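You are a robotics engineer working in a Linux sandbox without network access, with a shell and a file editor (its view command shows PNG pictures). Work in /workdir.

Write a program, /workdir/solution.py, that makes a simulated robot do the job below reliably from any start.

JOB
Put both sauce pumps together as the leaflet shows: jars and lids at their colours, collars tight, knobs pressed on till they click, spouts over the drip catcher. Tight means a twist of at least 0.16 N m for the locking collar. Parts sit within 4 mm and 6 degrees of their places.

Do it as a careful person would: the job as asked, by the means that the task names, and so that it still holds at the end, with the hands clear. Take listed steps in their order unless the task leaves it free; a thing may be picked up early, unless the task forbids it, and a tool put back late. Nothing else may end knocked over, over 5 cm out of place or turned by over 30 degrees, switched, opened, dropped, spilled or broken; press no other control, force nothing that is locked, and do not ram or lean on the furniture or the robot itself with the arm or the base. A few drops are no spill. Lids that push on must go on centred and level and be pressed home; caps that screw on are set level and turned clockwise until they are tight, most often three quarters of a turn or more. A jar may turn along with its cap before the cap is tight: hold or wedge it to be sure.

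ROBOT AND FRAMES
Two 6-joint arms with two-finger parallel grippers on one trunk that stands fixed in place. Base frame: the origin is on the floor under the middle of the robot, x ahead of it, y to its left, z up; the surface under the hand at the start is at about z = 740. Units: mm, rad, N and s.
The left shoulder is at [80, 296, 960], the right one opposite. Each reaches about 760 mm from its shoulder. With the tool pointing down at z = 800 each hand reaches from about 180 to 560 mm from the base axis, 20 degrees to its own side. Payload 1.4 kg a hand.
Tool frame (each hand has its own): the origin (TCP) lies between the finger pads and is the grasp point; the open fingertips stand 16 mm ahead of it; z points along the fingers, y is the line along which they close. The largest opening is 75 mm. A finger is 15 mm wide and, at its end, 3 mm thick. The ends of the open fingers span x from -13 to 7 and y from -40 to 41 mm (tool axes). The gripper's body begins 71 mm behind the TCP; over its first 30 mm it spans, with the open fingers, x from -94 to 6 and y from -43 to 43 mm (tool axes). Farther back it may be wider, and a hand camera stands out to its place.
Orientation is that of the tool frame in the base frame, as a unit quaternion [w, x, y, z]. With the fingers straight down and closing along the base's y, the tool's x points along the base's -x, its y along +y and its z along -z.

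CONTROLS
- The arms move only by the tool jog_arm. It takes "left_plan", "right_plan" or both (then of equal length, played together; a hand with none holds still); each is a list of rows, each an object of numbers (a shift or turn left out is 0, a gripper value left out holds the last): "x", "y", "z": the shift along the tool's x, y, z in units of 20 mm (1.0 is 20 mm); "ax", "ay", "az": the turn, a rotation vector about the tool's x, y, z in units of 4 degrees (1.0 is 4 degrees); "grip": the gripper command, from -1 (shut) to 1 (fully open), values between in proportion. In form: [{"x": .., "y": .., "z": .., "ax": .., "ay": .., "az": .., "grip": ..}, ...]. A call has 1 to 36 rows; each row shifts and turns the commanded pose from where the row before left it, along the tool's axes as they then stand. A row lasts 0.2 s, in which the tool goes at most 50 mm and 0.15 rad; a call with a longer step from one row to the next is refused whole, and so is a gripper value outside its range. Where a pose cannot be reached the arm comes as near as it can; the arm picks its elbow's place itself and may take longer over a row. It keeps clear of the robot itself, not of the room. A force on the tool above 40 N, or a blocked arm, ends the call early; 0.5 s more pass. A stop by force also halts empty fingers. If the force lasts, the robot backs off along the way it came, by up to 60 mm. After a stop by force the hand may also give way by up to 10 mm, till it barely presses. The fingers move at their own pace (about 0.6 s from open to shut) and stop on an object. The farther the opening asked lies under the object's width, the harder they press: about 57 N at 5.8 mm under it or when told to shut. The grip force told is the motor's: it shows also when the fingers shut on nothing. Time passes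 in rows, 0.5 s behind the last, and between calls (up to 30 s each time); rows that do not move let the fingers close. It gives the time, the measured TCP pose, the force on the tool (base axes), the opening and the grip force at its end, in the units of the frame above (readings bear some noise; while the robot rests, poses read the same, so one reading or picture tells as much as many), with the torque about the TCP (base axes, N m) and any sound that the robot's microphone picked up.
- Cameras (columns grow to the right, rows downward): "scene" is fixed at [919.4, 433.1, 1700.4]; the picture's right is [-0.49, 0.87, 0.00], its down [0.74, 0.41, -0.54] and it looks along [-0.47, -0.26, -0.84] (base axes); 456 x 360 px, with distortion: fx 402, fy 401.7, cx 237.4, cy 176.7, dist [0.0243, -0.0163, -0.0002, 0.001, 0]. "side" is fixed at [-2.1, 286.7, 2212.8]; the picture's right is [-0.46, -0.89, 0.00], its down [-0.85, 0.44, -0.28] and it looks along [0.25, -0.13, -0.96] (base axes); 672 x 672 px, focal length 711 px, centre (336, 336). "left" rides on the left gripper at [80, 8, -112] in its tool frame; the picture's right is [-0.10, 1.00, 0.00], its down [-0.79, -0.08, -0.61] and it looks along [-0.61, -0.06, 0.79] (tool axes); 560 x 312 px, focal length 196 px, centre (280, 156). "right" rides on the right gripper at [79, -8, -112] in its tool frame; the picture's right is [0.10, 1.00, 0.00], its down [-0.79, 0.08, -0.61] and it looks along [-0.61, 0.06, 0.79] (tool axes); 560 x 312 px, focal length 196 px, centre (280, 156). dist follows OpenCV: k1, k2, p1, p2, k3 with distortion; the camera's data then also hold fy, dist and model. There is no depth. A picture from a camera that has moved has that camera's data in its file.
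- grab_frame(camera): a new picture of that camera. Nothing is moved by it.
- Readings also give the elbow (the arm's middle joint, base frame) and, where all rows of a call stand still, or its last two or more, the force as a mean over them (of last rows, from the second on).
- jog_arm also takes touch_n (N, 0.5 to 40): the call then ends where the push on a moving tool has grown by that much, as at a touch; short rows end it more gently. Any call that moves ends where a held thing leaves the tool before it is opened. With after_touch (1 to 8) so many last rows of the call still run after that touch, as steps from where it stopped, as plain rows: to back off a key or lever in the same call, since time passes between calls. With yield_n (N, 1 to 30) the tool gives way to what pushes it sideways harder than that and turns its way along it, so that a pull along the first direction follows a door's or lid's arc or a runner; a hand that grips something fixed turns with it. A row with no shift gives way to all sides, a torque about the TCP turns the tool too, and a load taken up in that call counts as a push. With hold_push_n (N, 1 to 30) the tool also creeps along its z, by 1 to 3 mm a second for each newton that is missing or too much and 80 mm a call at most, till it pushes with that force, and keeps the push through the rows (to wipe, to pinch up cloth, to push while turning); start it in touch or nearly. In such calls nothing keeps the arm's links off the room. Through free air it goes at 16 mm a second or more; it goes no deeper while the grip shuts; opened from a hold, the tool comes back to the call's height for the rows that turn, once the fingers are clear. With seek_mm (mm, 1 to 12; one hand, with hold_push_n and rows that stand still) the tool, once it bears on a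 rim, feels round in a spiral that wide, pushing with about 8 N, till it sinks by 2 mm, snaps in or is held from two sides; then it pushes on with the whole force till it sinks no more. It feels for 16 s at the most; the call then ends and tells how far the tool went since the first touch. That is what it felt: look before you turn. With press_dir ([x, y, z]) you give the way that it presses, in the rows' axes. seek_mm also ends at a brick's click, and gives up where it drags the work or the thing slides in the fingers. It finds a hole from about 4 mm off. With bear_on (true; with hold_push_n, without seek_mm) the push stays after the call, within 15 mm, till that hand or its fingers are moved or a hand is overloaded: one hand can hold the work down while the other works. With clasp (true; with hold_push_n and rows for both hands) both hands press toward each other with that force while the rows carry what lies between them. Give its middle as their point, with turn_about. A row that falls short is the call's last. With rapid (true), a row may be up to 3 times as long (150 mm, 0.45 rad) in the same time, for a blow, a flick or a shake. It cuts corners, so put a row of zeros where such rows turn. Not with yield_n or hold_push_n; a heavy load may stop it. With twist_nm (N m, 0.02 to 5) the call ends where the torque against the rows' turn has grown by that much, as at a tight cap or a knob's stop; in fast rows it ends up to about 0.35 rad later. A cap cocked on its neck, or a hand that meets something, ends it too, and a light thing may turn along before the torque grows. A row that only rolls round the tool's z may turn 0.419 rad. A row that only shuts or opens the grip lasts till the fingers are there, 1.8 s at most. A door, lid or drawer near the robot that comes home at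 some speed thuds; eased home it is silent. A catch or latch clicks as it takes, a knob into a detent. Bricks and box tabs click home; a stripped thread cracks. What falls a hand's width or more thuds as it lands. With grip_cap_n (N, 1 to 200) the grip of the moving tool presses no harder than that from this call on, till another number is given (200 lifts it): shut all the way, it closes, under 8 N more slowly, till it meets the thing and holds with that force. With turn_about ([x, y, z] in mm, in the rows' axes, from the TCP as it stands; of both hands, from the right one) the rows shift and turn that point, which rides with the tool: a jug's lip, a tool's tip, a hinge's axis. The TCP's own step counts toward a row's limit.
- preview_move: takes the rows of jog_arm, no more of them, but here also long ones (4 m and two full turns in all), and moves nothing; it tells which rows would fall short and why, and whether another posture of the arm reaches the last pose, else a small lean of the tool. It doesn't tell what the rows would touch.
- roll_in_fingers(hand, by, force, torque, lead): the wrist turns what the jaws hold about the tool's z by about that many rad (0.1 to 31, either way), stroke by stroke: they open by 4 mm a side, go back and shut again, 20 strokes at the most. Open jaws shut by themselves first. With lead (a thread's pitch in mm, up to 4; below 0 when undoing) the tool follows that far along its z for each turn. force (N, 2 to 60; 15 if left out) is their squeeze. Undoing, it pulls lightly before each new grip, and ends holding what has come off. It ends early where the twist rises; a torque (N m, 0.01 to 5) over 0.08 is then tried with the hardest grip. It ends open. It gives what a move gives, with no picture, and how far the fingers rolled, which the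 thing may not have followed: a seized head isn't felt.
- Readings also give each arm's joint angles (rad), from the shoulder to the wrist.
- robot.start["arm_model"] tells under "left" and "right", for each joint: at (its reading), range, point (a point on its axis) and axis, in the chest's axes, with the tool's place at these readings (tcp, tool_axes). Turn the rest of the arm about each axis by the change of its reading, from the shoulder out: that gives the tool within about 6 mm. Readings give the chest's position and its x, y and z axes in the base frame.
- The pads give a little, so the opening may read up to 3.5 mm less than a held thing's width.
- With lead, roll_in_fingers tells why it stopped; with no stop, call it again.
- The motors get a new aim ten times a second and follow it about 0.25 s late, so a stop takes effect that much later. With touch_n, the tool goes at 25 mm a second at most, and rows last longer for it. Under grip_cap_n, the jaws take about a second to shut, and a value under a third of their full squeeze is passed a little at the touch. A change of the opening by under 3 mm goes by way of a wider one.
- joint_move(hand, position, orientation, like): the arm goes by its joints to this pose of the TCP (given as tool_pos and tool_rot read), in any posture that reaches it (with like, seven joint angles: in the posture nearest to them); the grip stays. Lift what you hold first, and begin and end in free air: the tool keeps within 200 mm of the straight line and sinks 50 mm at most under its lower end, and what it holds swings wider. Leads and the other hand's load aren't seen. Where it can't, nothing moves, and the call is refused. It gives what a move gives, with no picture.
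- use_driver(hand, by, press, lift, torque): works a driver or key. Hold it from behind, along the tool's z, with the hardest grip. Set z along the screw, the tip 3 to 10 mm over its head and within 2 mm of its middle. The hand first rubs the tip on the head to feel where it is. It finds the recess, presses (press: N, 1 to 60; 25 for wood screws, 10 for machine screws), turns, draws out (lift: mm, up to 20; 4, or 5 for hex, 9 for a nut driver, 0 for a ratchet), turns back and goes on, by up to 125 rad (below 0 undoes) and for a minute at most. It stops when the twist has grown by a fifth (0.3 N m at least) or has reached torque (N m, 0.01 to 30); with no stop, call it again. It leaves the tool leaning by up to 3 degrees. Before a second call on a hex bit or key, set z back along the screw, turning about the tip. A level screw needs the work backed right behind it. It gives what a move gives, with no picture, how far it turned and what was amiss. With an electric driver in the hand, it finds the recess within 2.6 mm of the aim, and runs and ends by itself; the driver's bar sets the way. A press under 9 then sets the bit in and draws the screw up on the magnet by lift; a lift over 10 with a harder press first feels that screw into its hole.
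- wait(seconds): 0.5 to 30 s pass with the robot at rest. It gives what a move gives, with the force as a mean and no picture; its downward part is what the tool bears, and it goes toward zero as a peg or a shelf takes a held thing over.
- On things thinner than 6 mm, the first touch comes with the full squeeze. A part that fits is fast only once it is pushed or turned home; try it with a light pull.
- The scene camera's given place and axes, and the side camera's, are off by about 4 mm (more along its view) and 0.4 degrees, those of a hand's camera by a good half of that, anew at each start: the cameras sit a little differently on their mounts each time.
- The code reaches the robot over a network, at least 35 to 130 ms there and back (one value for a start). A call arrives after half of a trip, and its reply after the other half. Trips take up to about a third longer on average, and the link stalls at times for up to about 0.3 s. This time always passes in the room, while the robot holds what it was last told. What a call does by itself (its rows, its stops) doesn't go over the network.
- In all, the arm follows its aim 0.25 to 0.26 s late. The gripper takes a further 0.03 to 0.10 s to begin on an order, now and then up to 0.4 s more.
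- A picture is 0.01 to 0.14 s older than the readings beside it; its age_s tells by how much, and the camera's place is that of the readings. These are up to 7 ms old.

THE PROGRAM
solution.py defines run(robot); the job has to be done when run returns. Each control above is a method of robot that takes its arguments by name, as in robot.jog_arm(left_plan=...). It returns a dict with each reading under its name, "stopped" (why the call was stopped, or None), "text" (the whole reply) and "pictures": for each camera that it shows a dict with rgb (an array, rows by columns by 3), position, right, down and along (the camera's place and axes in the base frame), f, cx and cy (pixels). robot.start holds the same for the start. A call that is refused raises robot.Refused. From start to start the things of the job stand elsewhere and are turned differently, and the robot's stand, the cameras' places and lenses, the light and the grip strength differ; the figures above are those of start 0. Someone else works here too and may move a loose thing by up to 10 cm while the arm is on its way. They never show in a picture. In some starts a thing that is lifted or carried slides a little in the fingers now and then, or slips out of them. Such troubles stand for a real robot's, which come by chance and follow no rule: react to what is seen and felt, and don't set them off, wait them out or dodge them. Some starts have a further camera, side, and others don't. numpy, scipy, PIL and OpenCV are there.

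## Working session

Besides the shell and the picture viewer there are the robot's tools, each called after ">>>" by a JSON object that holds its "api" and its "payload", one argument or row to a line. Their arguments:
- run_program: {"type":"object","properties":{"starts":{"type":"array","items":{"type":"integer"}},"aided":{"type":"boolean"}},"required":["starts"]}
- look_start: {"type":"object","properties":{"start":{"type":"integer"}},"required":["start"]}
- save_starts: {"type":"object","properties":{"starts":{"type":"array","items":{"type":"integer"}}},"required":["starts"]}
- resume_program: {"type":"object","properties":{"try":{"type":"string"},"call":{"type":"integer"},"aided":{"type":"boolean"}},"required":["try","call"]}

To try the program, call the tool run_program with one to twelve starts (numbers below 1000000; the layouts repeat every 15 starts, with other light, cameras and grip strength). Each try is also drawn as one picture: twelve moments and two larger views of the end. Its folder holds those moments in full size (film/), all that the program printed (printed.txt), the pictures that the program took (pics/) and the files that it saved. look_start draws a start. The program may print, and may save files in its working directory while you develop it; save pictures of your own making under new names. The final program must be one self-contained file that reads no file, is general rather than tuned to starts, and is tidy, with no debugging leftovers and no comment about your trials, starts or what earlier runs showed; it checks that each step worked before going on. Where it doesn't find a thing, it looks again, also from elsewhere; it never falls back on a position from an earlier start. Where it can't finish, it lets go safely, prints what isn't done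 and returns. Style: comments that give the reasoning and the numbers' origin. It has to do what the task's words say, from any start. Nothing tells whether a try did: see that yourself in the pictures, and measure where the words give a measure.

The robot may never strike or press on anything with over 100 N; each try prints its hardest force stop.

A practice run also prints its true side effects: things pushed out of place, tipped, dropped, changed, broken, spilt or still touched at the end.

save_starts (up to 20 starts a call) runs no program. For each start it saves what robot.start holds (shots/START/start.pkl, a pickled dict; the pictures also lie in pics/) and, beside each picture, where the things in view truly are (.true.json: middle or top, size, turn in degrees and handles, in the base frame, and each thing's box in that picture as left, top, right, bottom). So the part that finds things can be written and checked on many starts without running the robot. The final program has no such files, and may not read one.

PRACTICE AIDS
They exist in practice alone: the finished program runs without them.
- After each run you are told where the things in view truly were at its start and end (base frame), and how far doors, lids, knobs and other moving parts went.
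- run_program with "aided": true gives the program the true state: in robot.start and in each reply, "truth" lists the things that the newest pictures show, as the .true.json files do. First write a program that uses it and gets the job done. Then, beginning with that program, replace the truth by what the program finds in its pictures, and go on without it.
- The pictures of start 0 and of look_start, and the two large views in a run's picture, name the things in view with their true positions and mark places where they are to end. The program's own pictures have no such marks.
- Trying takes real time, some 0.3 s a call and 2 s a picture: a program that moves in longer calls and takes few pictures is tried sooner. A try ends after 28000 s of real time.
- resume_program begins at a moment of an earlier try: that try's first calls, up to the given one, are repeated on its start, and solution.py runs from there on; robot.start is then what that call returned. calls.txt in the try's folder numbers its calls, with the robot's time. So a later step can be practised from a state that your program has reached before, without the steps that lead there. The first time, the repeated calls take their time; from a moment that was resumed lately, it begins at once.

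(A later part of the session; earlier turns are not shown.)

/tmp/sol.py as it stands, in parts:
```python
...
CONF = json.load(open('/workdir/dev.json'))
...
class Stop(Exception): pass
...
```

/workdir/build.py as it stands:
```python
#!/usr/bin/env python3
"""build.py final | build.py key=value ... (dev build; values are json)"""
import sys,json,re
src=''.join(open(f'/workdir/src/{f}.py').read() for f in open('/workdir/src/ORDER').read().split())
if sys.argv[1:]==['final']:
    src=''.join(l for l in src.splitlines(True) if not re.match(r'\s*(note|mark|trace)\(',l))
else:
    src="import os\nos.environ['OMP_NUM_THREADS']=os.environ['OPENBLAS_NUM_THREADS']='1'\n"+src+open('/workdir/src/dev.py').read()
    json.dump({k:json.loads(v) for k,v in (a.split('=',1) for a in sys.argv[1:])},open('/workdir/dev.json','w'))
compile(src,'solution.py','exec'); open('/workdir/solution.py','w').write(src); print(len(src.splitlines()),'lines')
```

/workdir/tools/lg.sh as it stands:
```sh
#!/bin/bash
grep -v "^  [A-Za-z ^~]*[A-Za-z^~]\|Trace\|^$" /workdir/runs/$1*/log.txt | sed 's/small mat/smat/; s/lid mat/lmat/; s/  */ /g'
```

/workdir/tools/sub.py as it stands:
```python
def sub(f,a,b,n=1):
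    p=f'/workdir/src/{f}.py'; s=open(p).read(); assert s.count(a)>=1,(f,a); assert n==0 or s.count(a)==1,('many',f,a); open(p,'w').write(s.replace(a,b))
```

```bash
cd /workdir; tools/lg.sh 023 | cut -c1-200 | tail -90
```

```text
 604 987 LEG spout [ 547.4 -233.8 752. ] right False True 5.00 10.80
 607 999 fit smat:0.53/179/s3.2 spout:0.63/328/s1.1
 607 999 change [-0.3 1.5 0.7][0.5 1.3 0.6]
 608 1002 at [2. 1.8 4.3]
 609 1002 fit smat:0.50/163/s1.5 spout:0.58/311/s1.0
 609 1002 seen [2.2 1.8 3.2]
 611 1004 settled [-0.1 -0.6 0. ]
 612 1005 width 9.50 10.80 59.10
 614 1006 fit smat:0.46/158/s2.2 spout:0.55/277/s1.1
 614 1006 in hand [-0.8 0.1 -0.7][ 1.8 0.6 -1.4]
 616 1009 fit smat:0.69/192/s1.4 spout:0.61/230/s0.6
 619 1017 fit smat:0.55/457/s2.4 spout:0.61/229/s1.6
 619 1017 change [-1.7 1.2 1.8][-1.1 0.2 -0.1]
 620 1019 at [ 0.5 -2. -3.8]
 621 1019 fit smat:0.60/464/s1.5 spout:0.62/181/s1.9
 621 1019 seen [ 0.9 -2.5 -5.3]
 625 1024 settled [ 0.3 0.2 -0.7]
 626 1025 width 10.60 11.80 58.90
 630 1030 fit smat:0.60/462/s3.1 spout:0.65/131/s0.8
 630 1030 in hand [ 0. -0.3 -0. ][-0.3 0.6 -0. ]
 632 1036 fit lmat:0.70/404/s2.1 stand:0.69/466/s1.0 body:0.79/39/s0.6 red jar:0.22/44/s0.3! red lid:0.63/130/s2.6 spout:0.70/125/s0.5 plunger:0.00/0! collar:0.88/19/s0.5! knob:0.36/22/s0.7!
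 634 1038 fit lmat:0.69/401/s1.2 stand:0.71/466/s0.3 body:0.76/30/s0.1 red jar:0.38/49/s3.2! red lid:0.63/121/s0.7 spout:0.72/123/s0.3 plunger:0.76/9/s0.2! collar:0.00/0! knob:0.53/16/s0.6!
 637 1042 over [ 0.8 -0.9 5.8]
 638 1044 sank 15 [ 1.5 -0.7 0.3] [ 0.3 -0.1 1. ]
 639 1045 sank 6 [1.6 0.3 0.2] [ 0. -1. 1.]
 640 1046 sank -4 [1.5 0.4 4. ] [-2.5 0.1 3.9]
 641 1047 press [ 0.5 -0.4 -0.2] [-1.6 -1.1 6.2] set()
 642 1048 press [ 1.1 -0.4 -0.4] [ 0.1 -1.8 7.5] set()
 643 1049 press [ 1.2 -0. -0.6] [-0.2 -3.6 8.5] set()
 647 1053 fit smat:0.64/388/s0.7 stand:0.67/445/s0.4 body:0.00/0! red jar:0.38/49/s2.4! red lid:0.64/127/s2.1 spout:0.69/191/s1.9 plunger:0.59/29/s0.2 collar:0.63/59/s0.9 knob:0.52/55/s0.5
 647 1053 SITS 0.69 191.09 [-0. 0.2 1.8][2.2 0.3 1.2] set()
 647 1053 MARK 18 cpu 12
 647 1053 LEG spout [ 385.2 -366.5 749.5] right False True 3.90 10.80
 651 1059 fit smat:0.63/180/s2.3 spout:0.57/349/s0.9
 651 1059 change [-0.1 -0.4 -0.2][ 0.9 -0.7 0.6]
 652 1060 at [-0.2 -0.1 -0.5]
 653 1060 fit smat:0.59/133/s1.6 spout:0.58/348/s1.2
 653 1060 seen [-0.5 0.6 0.7]
 653 1060 settled [-0.5 0.6 0.7]
 654 1062 width 9.90 10.80 59.00
 656 1063 fit smat:0.62/149/s0.6 spout:0.67/316/s1.5
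 656 1063 in hand [ 0.4 0.1 -1.7][ 0.7 0.7 -0.4]
 658 1066 fit smat:0.69/202/s1.3 spout:0.65/315/s0.8
 661 1073 fit smat:0.55/460/s1.5 spout:0.44/284/s1.3
 661 1073 change [-1.5 2.8 1. ][-0.2 0.4 -0.1]
 662 1075 at [-1.1 -0.2 -0.4]
 663 1075 fit smat:0.56/462/s1.4 spout:0.46/229/s1.1
 663 1075 seen [-1.2 -0.8 -1.4]
 665 1078 settled [-0.4 -1. 0.6]
 666 1079 width 10.60 11.80 58.80
 670 1085 fit smat:0.59/462/s0.9 spout:0.53/186/s1.3
 670 1085 in hand [-1. 0.4 1.7][-0.9 0. 0.1]
 672 1091 fit smat:0.63/339/s1.5 stand:0.67/286/s1.1 body:0.76/53/s2.2 yellow jar:0.29/63/s1.4! yellow lid:0.66/157/s0.8 spout:0.61/147/s0.5 plunger:0.00/0! collar:0.66/61/s0.8 knob:0.58/28/s1.0
 674 1092 fit smat:0.65/338/s1.4 stand:0.69/301/s0.6 body:0.65/44/s1.6 yellow jar:0.46/35/s1.3 yellow lid:0.64/126/s0.9 spout:0.62/147/s0.1 plunger:0.00/0! collar:0.67/40/s0.4 knob:0.32/21/s0.1!
 676 1095 over [ 0.7 -0.4 4.8]
 677 1097 sank 15 [ 0.9 -0.7 0.3] [0.2 0. 1.9]
 678 1098 sank 6 [ 1.2 -0.4 -0.3] [ 0.7 -0.8 1.2]
 679 1099 sank -4 [ 1.6 -2.4 4.9] [-0.2 1.1 3.6]
 680 1100 press [ 0.5 -1.7 -0.2] [-0.7 0.6 6.4] set()
 681 1101 press [ 1.3 -2.6 -0.4] [-1.9 1.2 9.3] set()
 682 1102 press [ 1.7 -2.8 -0.7] [-1.3 1.5 10.2] set()
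 686 1106 fit smat:0.63/395/s0.7 stand:0.71/331/s0.4 body:0.58/15/s1.1! yellow jar:0.47/22/s1.0 yellow lid:0.54/153/s2.4 spout:0.61/204/s1.0 plunger:0.63/28/s0.7 collar:0.70/53/s1.0 knob:0.55/70/s0.5
 686 1106 SITS 0.61 204.47 [ 0. -0.2 -2.1][ 0.5 -0.2 0.8] set()
 686 1106 MARK 19 cpu 15
 686 1106 END cpu 15 MB 95
```

View /workdir/runs/023_start6/film.png

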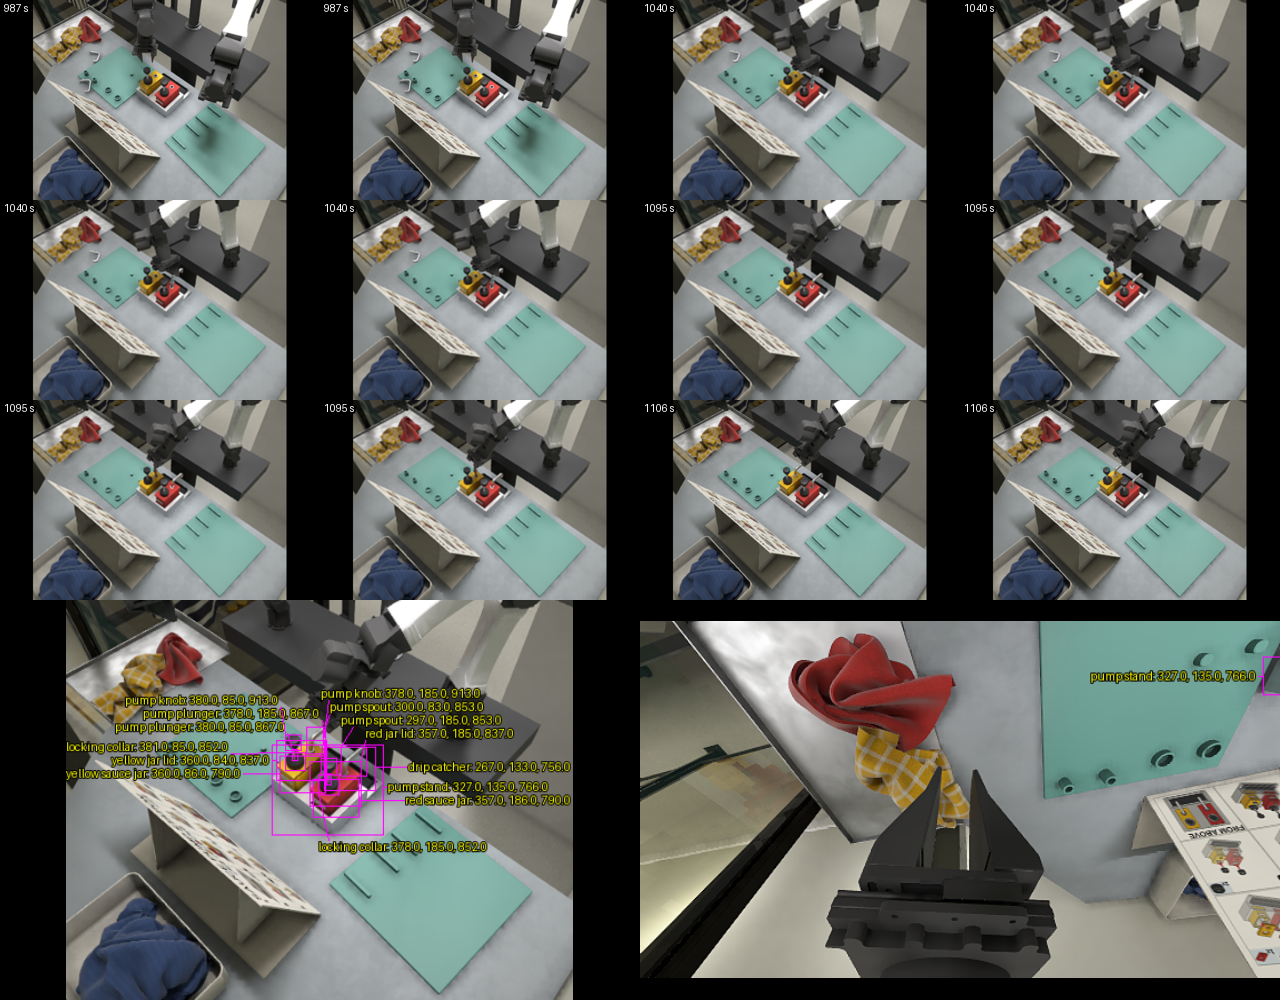

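```bash
cd /workdir; ./build.py
```

```text
2498 lines
```

>>> {"api": "run_program", "payload": {
  "starts": [0,1,2,3,5,7],
  "aided": true
}}

```text
start 0: the program ran to its end; ended at 1437 s after 911 calls; force stops 0; side effects: none; picture: runs/024_start0/film.png
truly, at the start (base frame, mm): pump stand middle [486.0, 165.0, 766.0], turned -90.0 degrees; drip catcher middle [278.0, 525.0, 756.0], turned 87.0 degrees; red sauce jar middle [419.0, 478.0, 790.0], turned -86.0 degrees; pump body middle [596.0, 551.0, 799.0], turned -44.0 degrees; red jar lid middle [370.0, 349.0, 764.0], turned -86.0 degrees; valve ball middle [479.0, -95.0, 755.0], turned 65.0 degrees; pump spring middle [364.0, 69.0, 750.0], turned -178.0 degrees; pump plunger middle [550.0, -5.0, 792.0], turned -90.0 degrees; pump spout middle [468.0, -153.0, 756.0], turned -76.0 degrees; yellow sauce jar middle [413.0, 569.0, 790.0], turned -86.0 degrees; pump body middle [542.0, 435.0, 800.0], turned 87.0 degrees; yellow jar lid middle [513.0, 359.0, 764.0], turned -86.0 degrees; valve ball middle [331.0, 99.0, 747.0], turned -24.0 degrees; pump spring middle [661.0, -107.0, 762.0], turned -80.0 degrees; pump plunger middle [550.0, -75.0, 792.0], turned -90.0 degrees; pump spout middle [588.0, -263.0, 748.0], turned 105.0 degrees
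truly, at the end (base frame, mm): pump stand middle [381.0, 137.0, 766.0], turned -86.0 degrees; drip catcher middle [321.0, 132.0, 756.0], turned -86.0 degrees; red sauce jar middle [408.0, 189.0, 790.0], turned -86.0 degrees; pump body middle [416.0, 88.0, 804.0], turned -86.0 degrees; red jar lid middle [410.0, 188.0, 837.0], turned -86.0 degrees; valve ball middle [479.0, -95.0, 755.0], turned 65.0 degrees; pump spring middle [334.0, -61.0, 760.0], turned -60.0 degrees; pump plunger middle [550.0, -5.0, 792.0], turned -90.0 degrees; pump spout middle [468.0, -153.0, 756.0], turned -76.0 degrees; yellow sauce jar middle [415.0, 88.0, 790.0], turned -86.0 degrees; pump body middle [409.0, 188.0, 804.0], turned -86.0 degrees; yellow jar lid middle [416.0, 87.0, 837.0], turned -86.0 degrees; valve ball middle [429.0, 190.0, 767.0], turned 71.0 degrees; pump spring middle [661.0, -107.0, 762.0], turned -80.0 degrees; pump plunger middle [550.0, -75.0, 792.0], turned -90.0 degrees; pump spout middle [588.0, -263.0, 748.0], turned 105.0 degrees
Not done: ball (yellow), spring (red), spring (yellow), plunger (red), plunger (yellow), collar (red), collar (yellow), knob (red), knob (yellow), spout (red), spout (yellow); the ball was lost from sight

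start 1: the program ran to its end; ended at 1059 s after 660 calls; force stops 0; side effects: none; picture: runs/024_start1/film.png
truly, at the start (base frame, mm): pump stand middle [558.0, 174.0, 766.0], turned -89.0 degrees; drip catcher middle [377.0, 505.0, 757.0], turned -90.0 degrees; red sauce jar middle [489.0, 528.0, 790.0], turned -19.0 degrees; pump body middle [620.0, 633.0, 797.0], turned 38.0 degrees; red jar lid middle [420.0, 345.0, 764.0], turned -90.0 degrees; valve ball middle [365.0, 114.0, 747.0], turned -93.0 degrees; pump spring middle [360.0, 152.0, 762.0], turned -72.0 degrees; pump plunger middle [600.0, -5.0, 792.0], turned -90.0 degrees; pump spout middle [566.0, -183.0, 756.0], turned 14.0 degrees; yellow sauce jar middle [485.0, 676.0, 782.0], turned 142.0 degrees; pump body middle [671.0, 499.0, 796.0], turned -4.0 degrees; yellow jar lid middle [563.0, 345.0, 764.0], turned -90.0 degrees; valve ball middle [467.0, -23.0, 755.0], turned -2.0 degrees; pump spring middle [495.0, -90.0, 770.0], turned 102.0 degrees; pump plunger middle [600.0, -75.0, 792.0], turned -90.0 degrees; pump spout middle [616.0, -327.0, 748.0], turned 175.0 degrees
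truly, at the end (base frame, mm): pump stand middle [407.0, 155.0, 766.0], turned -85.0 degrees; drip catcher middle [348.0, 149.0, 756.0], turned 95.0 degrees; red sauce jar middle [434.0, 208.0, 790.0], turned -85.0 degrees; pump body middle [620.0, 633.0, 797.0], turned 38.0 degrees; red jar lid middle [420.0, 345.0, 764.0], turned -90.0 degrees; valve ball middle [537.0, 448.0, 755.0], turned 176.0 degrees; pump spring middle [387.0, -33.0, 770.0], turned -12.0 degrees; pump plunger middle [600.0, -5.0, 792.0], turned -90.0 degrees; pump spout middle [566.0, -183.0, 756.0], turned 14.0 degrees; yellow sauce jar middle [376.0, 690.0, 767.0], turned 137.0 degrees; pump body middle [671.0, 499.0, 796.0], turned -4.0 degrees; yellow jar lid middle [563.0, 345.0, 764.0], turned -90.0 degrees; valve ball middle [467.0, -23.0, 755.0], turned -2.0 degrees; pump spring middle [495.0, -90.0, 770.0], turned 102.0 degrees; pump plunger middle [600.0, -75.0, 792.0], turned -90.0 degrees; pump spout middle [616.0, -327.0, 748.0], turned 175.0 degrees
Not done: yellow jar (yellow), body (red), body (yellow), red lid (red), yellow lid (yellow), ball (red), ball (yellow), spring (red), spring (yellow), plunger (red), plunger (yellow), collar (red), collar (yellow), knob (red), knob (yellow), spout (red), spout (yellow); no yellow jar is to be seen

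start 2: the program ran to its end; ended at 1047 s after 714 calls; force stops 2, the hardest at 40 N; side effects: none; picture: runs/024_start2/film.png
truly, at the start (base frame, mm): pump stand middle [432.0, 181.0, 766.0], turned -87.0 degrees; drip catcher middle [277.0, 505.0, 757.0], turned -90.0 degrees; red sauce jar middle [365.0, 505.0, 790.0], turned -162.0 degrees; pump body middle [490.0, 655.0, 792.0], turned -79.0 degrees; red jar lid middle [320.0, 345.0, 764.0], turned -90.0 degrees; valve ball middle [326.0, -313.0, 747.0], turned 97.0 degrees; pump spring middle [245.0, 73.0, 750.0], turned -7.0 degrees; pump plunger middle [500.0, -5.0, 792.0], turned -90.0 degrees; pump spout middle [661.0, -211.0, 748.0], turned -14.0 degrees; yellow sauce jar middle [334.0, 685.0, 782.0], turned -6.0 degrees; pump body middle [609.0, 470.0, 792.0], turned -20.0 degrees; yellow jar lid middle [463.0, 345.0, 764.0], turned -90.0 degrees; valve ball middle [280.0, 85.0, 747.0], turned 26.0 degrees; pump spring middle [302.0, 62.0, 750.0], turned -176.0 degrees; pump plunger middle [500.0, -75.0, 792.0], turned -90.0 degrees; pump spout middle [580.0, -342.0, 748.0], turned 50.0 degrees
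truly, at the end (base frame, mm): pump stand middle [421.0, 187.0, 766.0], turned -87.0 degrees; drip catcher middle [360.0, 184.0, 756.0], turned -87.0 degrees; red sauce jar middle [449.0, 239.0, 790.0], turned -87.0 degrees; pump body middle [455.0, 139.0, 804.0], turned -87.0 degrees; red jar lid middle [451.0, 239.0, 837.0], turned -88.0 degrees; valve ball middle [326.0, -313.0, 747.0], turned 97.0 degrees; pump spring middle [245.0, 73.0, 750.0], turned -7.0 degrees; pump plunger middle [500.0, -5.0, 792.0], turned -90.0 degrees; pump spout middle [661.0, -211.0, 748.0], turned -14.0 degrees; yellow sauce jar middle [454.0, 138.0, 790.0], turned -87.0 degrees; pump body middle [450.0, 239.0, 804.0], turned -87.0 degrees; yellow jar lid middle [454.0, 140.0, 837.0], turned -87.0 degrees; valve ball middle [471.0, 239.0, 767.0], turned -85.0 degrees; pump spring middle [320.0, 61.0, 750.0], turned 2.0 degrees; pump plunger middle [500.0, -75.0, 792.0], turned -90.0 degrees; pump spout middle [580.0, -342.0, 748.0], turned 50.0 degrees
Not done: ball (yellow), spring (red), spring (yellow), plunger (red), plunger (yellow), collar (red), collar (yellow), knob (red), knob (yellow), spout (red), spout (yellow); the ball was lost from sight

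start 3: the program did not end by itself; ended at 22768 s after 20414 calls; force stops 0; side effects: pu collar0 is still touched; picture: runs/024_start3/film.png
truly, at the start (base frame, mm): pump stand middle [488.0, 107.0, 766.0], turned -97.0 degrees; drip catcher middle [336.0, 548.0, 757.0], turned 91.0 degrees; red sauce jar middle [427.0, 420.0, 790.0], turned -90.0 degrees; pump body middle [676.0, 631.0, 792.0], turned 41.0 degrees; red jar lid middle [370.0, 295.0, 764.0], turned -90.0 degrees; valve ball middle [505.0, -38.0, 755.0], turned 101.0 degrees; pump spring middle [349.0, 199.0, 762.0], turned 138.0 degrees; pump plunger middle [550.0, -55.0, 792.0], turned -90.0 degrees; pump spout middle [498.0, -176.0, 756.0], turned -173.0 degrees; yellow sauce jar middle [485.0, 603.0, 782.0], turned -107.0 degrees; pump body middle [611.0, 434.0, 798.0], turned 124.0 degrees; yellow jar lid middle [513.0, 295.0, 764.0], turned -90.0 degrees; valve ball middle [280.0, 23.0, 747.0], turned 148.0 degrees; pump spring middle [314.0, 147.0, 762.0], turned -35.0 degrees; pump plunger middle [550.0, -125.0, 792.0], turned -90.0 degrees; pump spout middle [583.0, -277.0, 752.0], turned 122.0 degrees
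truly, at the end (base frame, mm): pump stand middle [385.0, 96.0, 766.0], turned -91.0 degrees; drip catcher middle [325.0, 99.0, 756.0], turned -91.0 degrees; red sauce jar middle [417.0, 145.0, 790.0], turned -91.0 degrees; pump body middle [416.0, 45.0, 804.0], turned -91.0 degrees; red jar lid middle [417.0, 144.0, 837.0], turned -91.0 degrees; valve ball middle [438.0, 145.0, 767.0], turned 55.0 degrees; pump spring middle [436.0, 44.0, 800.0], turned 167.0 degrees; pump plunger middle [437.0, 144.0, 868.0], turned -110.0 degrees; pump spout middle [500.0, -179.0, 756.0], turned -173.0 degrees; yellow sauce jar middle [415.0, 45.0, 790.0], turned -91.0 degrees; pump body middle [418.0, 144.0, 804.0], turned -91.0 degrees; yellow jar lid middle [415.0, 45.0, 837.0], turned -90.0 degrees; valve ball middle [437.0, 45.0, 767.0], turned 3.0 degrees; pump spring middle [437.0, 144.0, 801.0], turned -49.0 degrees; pump plunger middle [436.0, 44.0, 867.0], turned -31.0 degrees; pump spout middle [585.0, -279.0, 752.0], turned 122.0 degrees

start 5: the program ran to its end; ended at 474 s after 356 calls; force stops 0; side effects: none; picture: runs/024_start5/film.png
truly, at the start (base frame, mm): pump stand middle [501.0, 75.0, 766.0], turned -94.0 degrees; drip catcher middle [368.0, 414.0, 757.0], turned -93.0 degrees; red sauce jar middle [466.0, 374.0, 790.0], turned -93.0 degrees; pump body middle [658.0, 495.0, 798.0], turned -46.0 degrees; red jar lid middle [404.0, 252.0, 764.0], turned -93.0 degrees; valve ball middle [547.0, -49.0, 747.0], turned -112.0 degrees; pump spring middle [417.0, -99.0, 770.0], turned -36.0 degrees; pump plunger middle [600.0, -105.0, 792.0], turned -90.0 degrees; pump spout middle [605.0, -230.0, 756.0], turned -125.0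 degrees; yellow sauce jar middle [509.0, 520.0, 789.0], turned -22.0 degrees; pump body middle [651.0, 392.0, 798.0], turned -95.0 degrees; yellow jar lid middle [547.0, 246.0, 764.0], turned -93.0 degrees; pump spring middle [564.0, -255.0, 770.0], turned -175.0 degrees; pump plunger middle [600.0, -175.0, 792.0], turned -90.0 degrees; pump spout middle [537.0, -340.0, 756.0], turned -65.0 degrees; locking collar middle [339.0, -258.0, 756.0], turned 160.0 degrees
truly, at the end (base frame, mm): pump stand middle [419.0, 97.0, 766.0], turned -94.0 degrees; drip catcher middle [359.0, 100.0, 756.0], turned -94.0 degrees; red sauce jar middle [454.0, 146.0, 790.0], turned -94.0 degrees; pump body middle [447.0, 45.0, 804.0], turned -94.0 degrees; red jar lid middle [455.0, 146.0, 837.0], turned -94.0 degrees; valve ball middle [547.0, -49.0, 747.0], turned -112.0 degrees; pump spring middle [417.0, -99.0, 770.0], turned -36.0 degrees; pump plunger middle [600.0, -105.0, 792.0], turned -90.0 degrees; pump spout middle [605.0, -230.0, 756.0], turned -125.0 degrees; yellow sauce jar middle [446.0, 46.0, 790.0], turned -94.0 degrees; pump body middle [455.0, 146.0, 804.0], turned -94.0 degrees; yellow jar lid middle [446.0, 44.0, 837.0], turned -95.0 degrees; valve ball middle [548.0, -144.0, 755.0], turned -22.0 degrees; pump spring middle [564.0, -255.0, 770.0], turned -175.0 degrees; pump plunger middle [600.0, -175.0, 792.0], turned -90.0 degrees; pump spout middle [537.0, -340.0, 756.0], turned -65.0 degrees
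Refused('it found no way there; nothing moved')

start 7: the program ran to its end; ended at 921 s after 596 calls; force stops 1, the hardest at 40 N; side effects: none; picture: runs/024_start7/film.png
truly, at the start (base frame, mm): pump stand middle [437.0, 67.0, 766.0], turned -93.0 degrees; drip catcher middle [256.0, 412.0, 757.0], turned -103.0 degrees; red sauce jar middle [384.0, 382.0, 790.0], turned -93.0 degrees; pump body middle [506.0, 412.0, 800.0], turned -170.0 degrees; red jar lid middle [321.0, 260.0, 764.0], turned -93.0 degrees; valve ball middle [502.0, -63.0, 747.0], turned 16.0 degrees; pump spring middle [230.0, -296.0, 762.0], turned 163.0 degrees; pump plunger middle [500.0, -105.0, 792.0], turned -90.0 degrees; pump spout middle [557.0, -296.0, 756.0], turned -69.0 degrees; yellow sauce jar middle [423.0, 547.0, 782.0], turned 95.0 degrees; pump body middle [596.0, 355.0, 792.0], turned -152.0 degrees; yellow jar lid middle [464.0, 253.0, 764.0], turned -93.0 degrees; valve ball middle [486.0, -415.0, 747.0], turned -9.0 degrees; pump spring middle [268.0, -410.0, 750.0], turned -4.0 degrees; pump plunger middle [500.0, -175.0, 792.0], turned -90.0 degrees; pump spout middle [616.0, -403.0, 748.0], turned -115.0 degrees
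truly, at the end (base frame, mm): pump stand middle [347.0, 49.0, 766.0], turned -89.0 degrees; drip catcher middle [286.0, 48.0, 756.0], turned 91.0 degrees; red sauce jar middle [376.0, 100.0, 790.0], turned -88.0 degrees; pump body middle [506.0, 412.0, 800.0], turned -170.0 degrees; red jar lid middle [321.0, 260.0, 764.0], turned -93.0 degrees; valve ball middle [502.0, -63.0, 747.0], turned 16.0 degrees; pump spring middle [230.0, -296.0, 762.0], turned 163.0 degrees; pump plunger middle [500.0, -105.0, 792.0], turned -90.0 degrees; pump spout middle [557.0, -296.0, 756.0], turned -69.0 degrees; yellow sauce jar middle [437.0, 582.0, 767.0], turned 102.0 degrees; pump body middle [596.0, 355.0, 792.0], turned -152.0 degrees; yellow jar lid middle [464.0, 253.0, 764.0], turned -93.0 degrees; valve ball middle [486.0, -415.0, 747.0], turned -9.0 degrees; pump spring middle [268.0, -410.0, 750.0], turned -4.0 degrees; pump plunger middle [500.0, -175.0, 792.0], turned -90.0 degrees; pump spout middle [616.0, -403.0, 748.0], turned -115.0 degrees
Not done: yellow jar (yellow), body (red), body (yellow), red lid (red), yellow lid (yellow), ball (red), ball (yellow), spring (red), spring (yellow), plunger (red), plunger (yellow), collar (red), collar (yellow), knob (red), knob (yellow), spout (red), spout (yellow); the left arm was stopped: stopped in row 8 (left hand): the force on the tool passed its limit at 40 N (the readings are from after the stop); the commanded pose is now the measured one
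```

```bash
cd /workdir; for d in runs/024*; do echo == $d; grep -E "TROUBLE|END|Error|<<.*stopped" $d/log.txt | cut -c1-170 | head -24; done
```

```text
== runs/024_start0
  58  115 TROUBLE the ball was lost from sight
 275  419 TROUBLE the ball was lost from sight
 308  473 TROUBLE the ball was lost from sight
 341  525 TROUBLE the ball was lost from sight
 371  583 TROUBLE the ball was lost from sight
 414  644 TROUBLE no ball is to be seen
 450  700 TROUBLE the ball was lost from sight
 482  753 TROUBLE the ball was lost from sight
 514  807 TROUBLE the ball was lost from sight
 550  862 TROUBLE the ball was lost from sight
 582  916 TROUBLE the ball was lost from sight
 614  967 TROUBLE the ball was lost from sight
 648 1020 TROUBLE the ball was lost from sight
 680 1073 TROUBLE the ball was lost from sight
 714 1125 TROUBLE the ball was lost from sight
 744 1175 TROUBLE the ball was lost from sight
 780 1233 TROUBLE the ball was lost from sight
 812 1278 TROUBLE the ball was lost from sight
 844 1329 TROUBLE the ball was lost from sight
 876 1382 TROUBLE the ball was lost from sight
 910 1433 TROUBLE the ball was lost from sight
 911 1437 END cpu 209 MB 344
== runs/024_start1
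  93  162 TROUBLE the left arm was stopped: out of reach
  95  168 TROUBLE the left arm was stopped: out of reach
 154  247    << jog_arm {'stopped': 'stopped in row 8 (left hand): the held thing left the tool; the commanded pose is now the measured one', 'stopped in row 8 (left hand
 154  247 TROUBLE the left arm was stopped: stopped in row 8 (left hand): the held thing left the tool; the commanded pose is now the measured one
 154  247 TROUBLE the yellow jar was dropped
 183  288 TROUBLE no yellow jar is to be seen
 212  334 TROUBLE no yellow jar is to be seen
 243  386 TROUBLE no yellow jar is to be seen
 270  436 TROUBLE no yellow jar is to be seen
 297  481 TROUBLE no yellow jar is to be seen
 330  533 TROUBLE no yellow jar is to be seen
 359  581 TROUBLE no yellow jar is to be seen
 388  631 TROUBLE no yellow jar is to be seen
 421  678 TROUBLE no yellow jar is to be seen
 450  727 TROUBLE no yellow jar is to be seen
 479  772 TROUBLE no yellow jar is to be seen
 510  821 TROUBLE no yellow jar is to be seen
 539  867 TROUBLE no yellow jar is to be seen
 570  914 TROUBLE no yellow jar is to be seen
 597  962 TROUBLE no yellow jar is to be seen
 630 1013 TROUBLE no yellow jar is to be seen
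 659 1052 TROUBLE no yellow jar is to be seen
 660 1058 END cpu 177 MB 346
== runs/024_start2
 100  158 TROUBLE the yellow jar was lost from sight
 131  208    << jog_arm {'stopped': 'stopped in row 10 (left hand): the force on the tool passed its limit at 40 N (the readings are from after the stop); the commanded p
 131  208 TROUBLE the left arm was stopped: stopped in row 10 (left hand): the force on the tool passed its limit at 40 N (the readings are from after the stop); the comm
 143  221 TROUBLE the yellow jar was lost from sight
 174  270    << jog_arm {'stopped': 'stopped in row 10 (left hand): the force on the tool passed its limit at 40 N (the readings are from after the stop); the commanded p
 174  270 TROUBLE the left arm was stopped: stopped in row 10 (left hand): the force on the tool passed its limit at 40 N (the readings are from after the stop); the comm
 183  278    << jog_arm {'stopped': 'stopped in row 3 (left hand): the arm was blocked (forearm on something outside); the commanded pose is now the measured one', 'harde
 184  280 TROUBLE the left arm was stopped: stopped in row 3 (left hand): the arm was blocked (forearm on something outside); the commanded pose is now the measured one
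 188  284    << jog_arm {'stopped': 'stopped in row 10 (left hand): the arm was blocked (forearm on something outside); the commanded pose is now the measured one', 'hard
 189  286 TROUBLE the left arm was stopped: stopped in row 10 (left hand): the arm was blocked (forearm on something outside); the commanded pose is now the measured one
 193  290    << jog_arm {'stopped': 'stopped in row 6 (left hand): the arm was blocked; the commanded pose is now the measured one', 'hardest press of base, trunk or arm 
 194  292 TROUBLE the left arm was stopped: stopped in row 6 (left hand): the arm was blocked; the commanded pose is now the measured one
 303  435 TROUBLE the ball was lost from sight
 351  516 TROUBLE the ball was lost from sight
 381  567 TROUBLE the ball was lost from sight
 411  613 TROUBLE the ball was lost from sight
 465  689 TROUBLE the ball was lost from sight
 497  737 TROUBLE the ball was lost from sight
 529  786 TROUBLE the ball was lost from sight
 565  835 TROUBLE the ball was lost from sight
 597  884 TROUBLE the ball was lost from sight
 606  895 TROUBLE the left arm was stopped: out of reach
 615  905 TROUBLE the left arm was stopped: out of reach
 647  950 TROUBLE the ball was lost from sight
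== runs/024_start3
  70  125 TROUBLE the stand was lost from sight
 551  863    << jog_arm {'stopped': 'stopped in row 12 (left hand): the torque grew by the amount asked; the commanded pose is now the measured one', 'stopped in row 12 (
 557  872    << jog_arm {'stopped': 'stopped in row 3 (left hand): the torque grew by the amount asked; the commanded pose is now the measured one', 'stopped in row 3 (le
 562  877    << jog_arm {'stopped': 'stopped in row 3 (left hand): the torque grew by the amount asked; the commanded pose is now the measured one', 'stopped in row 3 (le
 568  884    << jog_arm {'stopped': 'stopped in row 3 (left hand): the torque grew by the amount asked; the commanded pose is now the measured one', 'stopped in row 3 (le
 573  889    << jog_arm {'stopped': 'stopped in row 3 (left hand): the torque grew by the amount asked; the commanded pose is now the measured one', 'stopped in row 3 (le
 578  895    << jog_arm {'stopped': 'stopped in row 3 (left hand): the torque grew by the amount asked; the commanded pose is now the measured one', 'stopped in row 3 (le
 583  900    << jog_arm {'stopped': 'stopped in row 3 (left hand): the torque grew by the amount asked; the commanded pose is now the measured one', 'stopped in row 3 (le
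 588  905    << jog_arm {'stopped': 'stopped in row 3 (left hand): the torque grew by the amount asked; the commanded pose is now the measured one', 'stopped in row 3 (le
 593  911    << jog_arm {'stopped': 'stopped in row 3 (left hand): the torque grew by the amount asked; the commanded pose is now the measured one', 'stopped in row 3 (le
 598  917    << jog_arm {'stopped': 'stopped in row 3 (left hand): the torque grew by the amount asked; the commanded pose is now the measured one', 'stopped in row 3 (le
 603  922    << jog_arm {'stopped': 'stopped in row 3 (left hand): the torque grew by the amount asked; the commanded pose is now the measured one', 'stopped in row 3 (le
 609  928    << jog_arm {'stopped': 'stopped in row 3 (left hand): the torque grew by the amount asked; the commanded pose is now the measured one', 'stopped in row 3 (le
 615  935    << jog_arm {'stopped': 'stopped in row 3 (left hand): the torque grew by the amount asked; the commanded pose is now the measured one', 'stopped in row 3 (le
 621  941    << jog_arm {'stopped': 'stopped in row 3 (left hand): the torque grew by the amount asked; the commanded pose is now the measured one', 'stopped in row 3 (le
 626  946    << jog_arm {'stopped': 'stopped in row 3 (left hand): the torque grew by the amount asked; the commanded pose is now the measured one', 'stopped in row 3 (le
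 631  951    << jog_arm {'stopped': 'stopped in row 3 (left hand): the torque grew by the amount asked; the commanded pose is now the measured one', 'stopped in row 3 (le
 636  956    << jog_arm {'stopped': 'stopped in row 3 (left hand): the torque grew by the amount asked; the commanded pose is now the measured one', 'stopped in row 3 (le
 641  961    << jog_arm {'stopped': 'stopped in row 3 (left hand): the torque grew by the amount asked; the commanded pose is now the measured one', 'stopped in row 3 (le
 646  966    << jog_arm {'stopped': 'stopped in row 3 (left hand): the torque grew by the amount asked; the commanded pose is now the measured one', 'stopped in row 3 (le
 651  972    << jog_arm {'stopped': 'stopped in row 3 (left hand): the torque grew by the amount asked; the commanded pose is now the measured one', 'stopped in row 3 (le
 656  976    << jog_arm {'stopped': 'stopped in row 3 (left hand): the torque grew by the amount asked; the commanded pose is now the measured one', 'stopped in row 3 (le
 661  982    << jog_arm {'stopped': 'stopped in row 3 (left hand): the torque grew by the amount asked; the commanded pose is now the measured one', 'stopped in row 3 (le
 666  987    << jog_arm {'stopped': 'stopped in row 3 (left hand): the torque grew by the amount asked; the commanded pose is now the measured one', 'stopped in row 3 (le
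== runs/024_start5
 209  292 TROUBLE the ball was lost from sight
 241  343 TROUBLE the ball was lost from sight
 262  367 TROUBLE the right arm was stopped: out of reach
 285  393 TROUBLE the right arm was stopped: out of reach
 308  420 TROUBLE the right arm was stopped: out of reach
 331  447 TROUBLE the right arm was stopped: out of reach
 354  473 TROUBLE the right arm was stopped: out of reach
 355  473 END cpu 63 MB 340
== runs/024_start7
 117  193    << jog_arm {'stopped': 'stopped in row 9 (left hand): the held thing left the tool; the commanded pose is now the measured one', 'stopped in row 9 (left hand
 117  193 TROUBLE the left arm was stopped: stopped in row 9 (left hand): the held thing left the tool; the commanded pose is now the measured one
 117  193 TROUBLE the yellow jar was dropped
 146  231 TROUBLE no yellow jar is to be seen
 175  276 TROUBLE no yellow jar is to be seen
 206  325 TROUBLE no yellow jar is to be seen
 233  372 TROUBLE no yellow jar is to be seen
 260  415 TROUBLE no yellow jar is to be seen
 293  464 TROUBLE no yellow jar is to be seen
 322  510 TROUBLE no yellow jar is to be seen
 351  557 TROUBLE no yellow jar is to be seen
 384  604 TROUBLE no yellow jar is to be seen
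 391  618    << jog_arm {'stopped': 'stopped in row 9 (left hand): the arm was blocked; the commanded pose is now the measured one', 'stopped in row 9 (left hand)': 'the 
 391  618 TROUBLE the left arm was stopped: stopped in row 9 (left hand): the arm was blocked; the commanded pose is now the measured one
 398  628    << jog_arm {'stopped': 'stopped in row 9 (left hand): the arm was blocked; the commanded pose is now the measured one', 'stopped in row 9 (left hand)': 'the 
 398  628 TROUBLE the left arm was stopped: stopped in row 9 (left hand): the arm was blocked; the commanded pose is now the measured one
 427  669 TROUBLE no yellow jar is to be seen
 456  710 TROUBLE no yellow jar is to be seen
 487  756 TROUBLE no yellow jar is to be seen
 516  801 TROUBLE no yellow jar is to be seen
 547  846 TROUBLE no yellow jar is to be seen
 574  891 TROUBLE no yellow jar is to be seen
 585  908    << jog_arm {'stopped': 'stopped in row 3 (left hand): the arm was blocked; the commanded pose is now the measured one', 'stopped in row 3 (left hand)': 'the 
 585  908 TROUBLE the left arm was stopped: stopped in row 3 (left hand): the arm was blocked; the commanded pose is now the measured one
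```

```bash
cd /workdir
cd tools; python3 - <<'EOF'
from sub import sub
sub('dev',"            r = f(**k); s.n += 1;","            if s.n > CONF.get('calls', 1300) or time.time() - T0 > 60 * CONF.get('minutes', 30): os._exit(0) if s.n > 2500 else None; s.n += 1; raise Stop\n            r = f(**k); s.n += 1;")
sub('dev',"class Proxy:","T0 = time.time()\nclass Proxy:")
sub('dev',"class Stop(Exception): pass","class Stop(BaseException): pass")
EOF
cd ..; du -sh runs/024_start3; df -h /workdir | tail -1; ls runs/024_start3/looks | wc -l
cd runs/024_start3; ls looks | awk -F. '$1>700' | sed 's|^|looks/|' | xargs rm -f; ls pics | wc -l; ls pics | sort -n | tail -n +400 | sed 's|^|pics/|' | xargs rm -f; head -c 300000 log.txt > l && mv l log.txt; du -sh .; cd ../..
awk '$1>=520 && $1<=570' runs/024_start3/log.txt | grep -v "~" | cut -c1-190 | sed 's/  */ /g' | head -70
```

```text
3.0G	runs/024_start3
/dev/vda        252G  6.2G   76G   8% /
3775
7618
160M	.
 521 773 turned 288 0.05 39.80 [ 4.1 -2.1 0. ]
 524 780 fit lid mat:0.62/162/s1.0 stand:0.75/131/s0.6 body:0.72/44/s0.8 red jar:0.53/16/s0.7! red lid:0.73/162/s1.5 plunger:0.62/47/s0.3 collar:0.53/122/s0.8
 524 780 regrip [-0. -0.4 1.5] 25 collar [-0.4 20. 92.9]
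 526 788 turned 432 0.03 40.00 [ 5.8 -2.3 0.2]
 529 795 fit lid mat:0.59/171/s0.6 stand:0.80/127/s1.0 body:0.88/43/s0.4 red jar:0.52/17/s0.6! red lid:0.71/164/s1.2 plunger:0.67/47/s0.1 collar:0.59/118/s0.8
 529 795 regrip [1. 0.3 1.5] 25 collar [-0.2 20. 92.1]
 531 803 turned 576 0.08 39.80 [ 2.7 -2.1 0.2]
 534 810 fit lid mat:0.58/186/s0.4 stand:0.76/108/s0.9 body:0.79/43/s0.2 red jar:0.55/17/s0.6! red lid:0.69/167/s0.4 plunger:0.63/47/s0.4 collar:0.62/120/s0.9
 534 810 regrip [-0.5 1.4 1.3] 25 collar [ 0. 19.9 91.5]
 536 818 turned 720 0.07 39.00 [ 0.2 -0.2 -0.3]
 539 825 fit lid mat:0.58/199/s0.3 stand:0.82/121/s0.7 body:0.86/39/s0.6 red jar:0.49/30/s0.7 red lid:0.71/165/s0.6 plunger:0.63/48/s0.5 collar:0.63/120/s0.7
 539 825 regrip [-1.4 0.2 1.3] 25 collar [-0.1 20.1 90.9]
 541 835 turned 864 0.08 39.50 [ 3.2 -2. 0.9]
 544 842 fit lid mat:0.61/170/s1.0 stand:0.78/122/s0.4 body:0.80/41/s0.2 red jar:0.53/16/s0.5! red lid:0.72/164/s0.5 plunger:0.68/48/s0.3 collar:0.58/84/s1.0
 544 842 regrip [-0.1 0.2 -0.6] 25 collar [-0. 20.2 89.9]
 546 850 turned 1008 0.07 39.80 [ 3.8 -1. 0.3]
 549 857 fit lid mat:0.64/162/s0.5 stand:0.78/114/s0.5 body:0.84/42/s0.4 red jar:0.52/16/s0.6! red lid:0.72/168/s0.6 plunger:0.68/49/s0.1 collar:0.58/83/s0.9
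 549 857 regrip [ 0.2 -0.6 0.3] 25 collar [-0.1 20. 89. ]
 551 863 << jog_arm {'stopped': 'stopped in row 12 (left hand): the torque grew by the amount asked; the commanded pose is now the measured one', 'stopped in row 12 (left hand)': 'the to
 551 863 turned 1073 -0.10 40.00 [ 2.9 -0.6 0.7]
 554 868 fit lid mat:0.63/174/s0.5 stand:0.79/120/s0.4 body:0.87/42/s1.4 red jar:0.54/15/s1.1! red lid:0.74/156/s1.6 plunger:0.67/50/s0.4 collar:0.59/82/s0.7
 554 868 regrip [-0.4 1.9 -1.7] 25 collar [-0.7 20. 88.6]
 557 872 << jog_arm {'stopped': 'stopped in row 3 (left hand): the torque grew by the amount asked; the commanded pose is now the measured one', 'stopped in row 3 (left hand)': 'the torq
 557 872 turned 1078 -0.27 39.80 [ 3.2 -0.6 1.9]
 560 874 fit lid mat:0.62/177/s0.4 stand:0.76/112/s0.3 body:0.78/40/s1.7 red jar:0.36/20/s0.4! red lid:0.73/162/s3.0 plunger:0.69/51/s1.5 collar:0.57/83/s1.4
 560 874 regrip [-1.8 0.4 0.3] 26 collar [-1.7 20.1 88.6]
 562 877 << jog_arm {'stopped': 'stopped in row 3 (left hand): the torque grew by the amount asked; the commanded pose is now the measured one', 'stopped in row 3 (left hand)': 'the torq
 562 877 turned 1083 -0.08 39.50 [ 3.5 -1.3 2.3]
 565 880 fit lid mat:0.58/179/s1.2 stand:0.83/118/s0.5 body:0.75/44/s0.5 red jar:0.46/16/s0.5! red lid:0.74/156/s1.6 plunger:0.67/49/s0.5 collar:0.60/84/s0.8
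 565 880 regrip [ 0. 2.1 -1.4] 26 collar [-1.8 19.9 87.8]
 568 884 << jog_arm {'stopped': 'stopped in row 3 (left hand): the torque grew by the amount asked; the commanded pose is now the measured one', 'stopped in row 3 (left hand)': 'the torq
 568 884 turned 1086 -0.09 39.50 [ 3.7 -1. 1.9]
```

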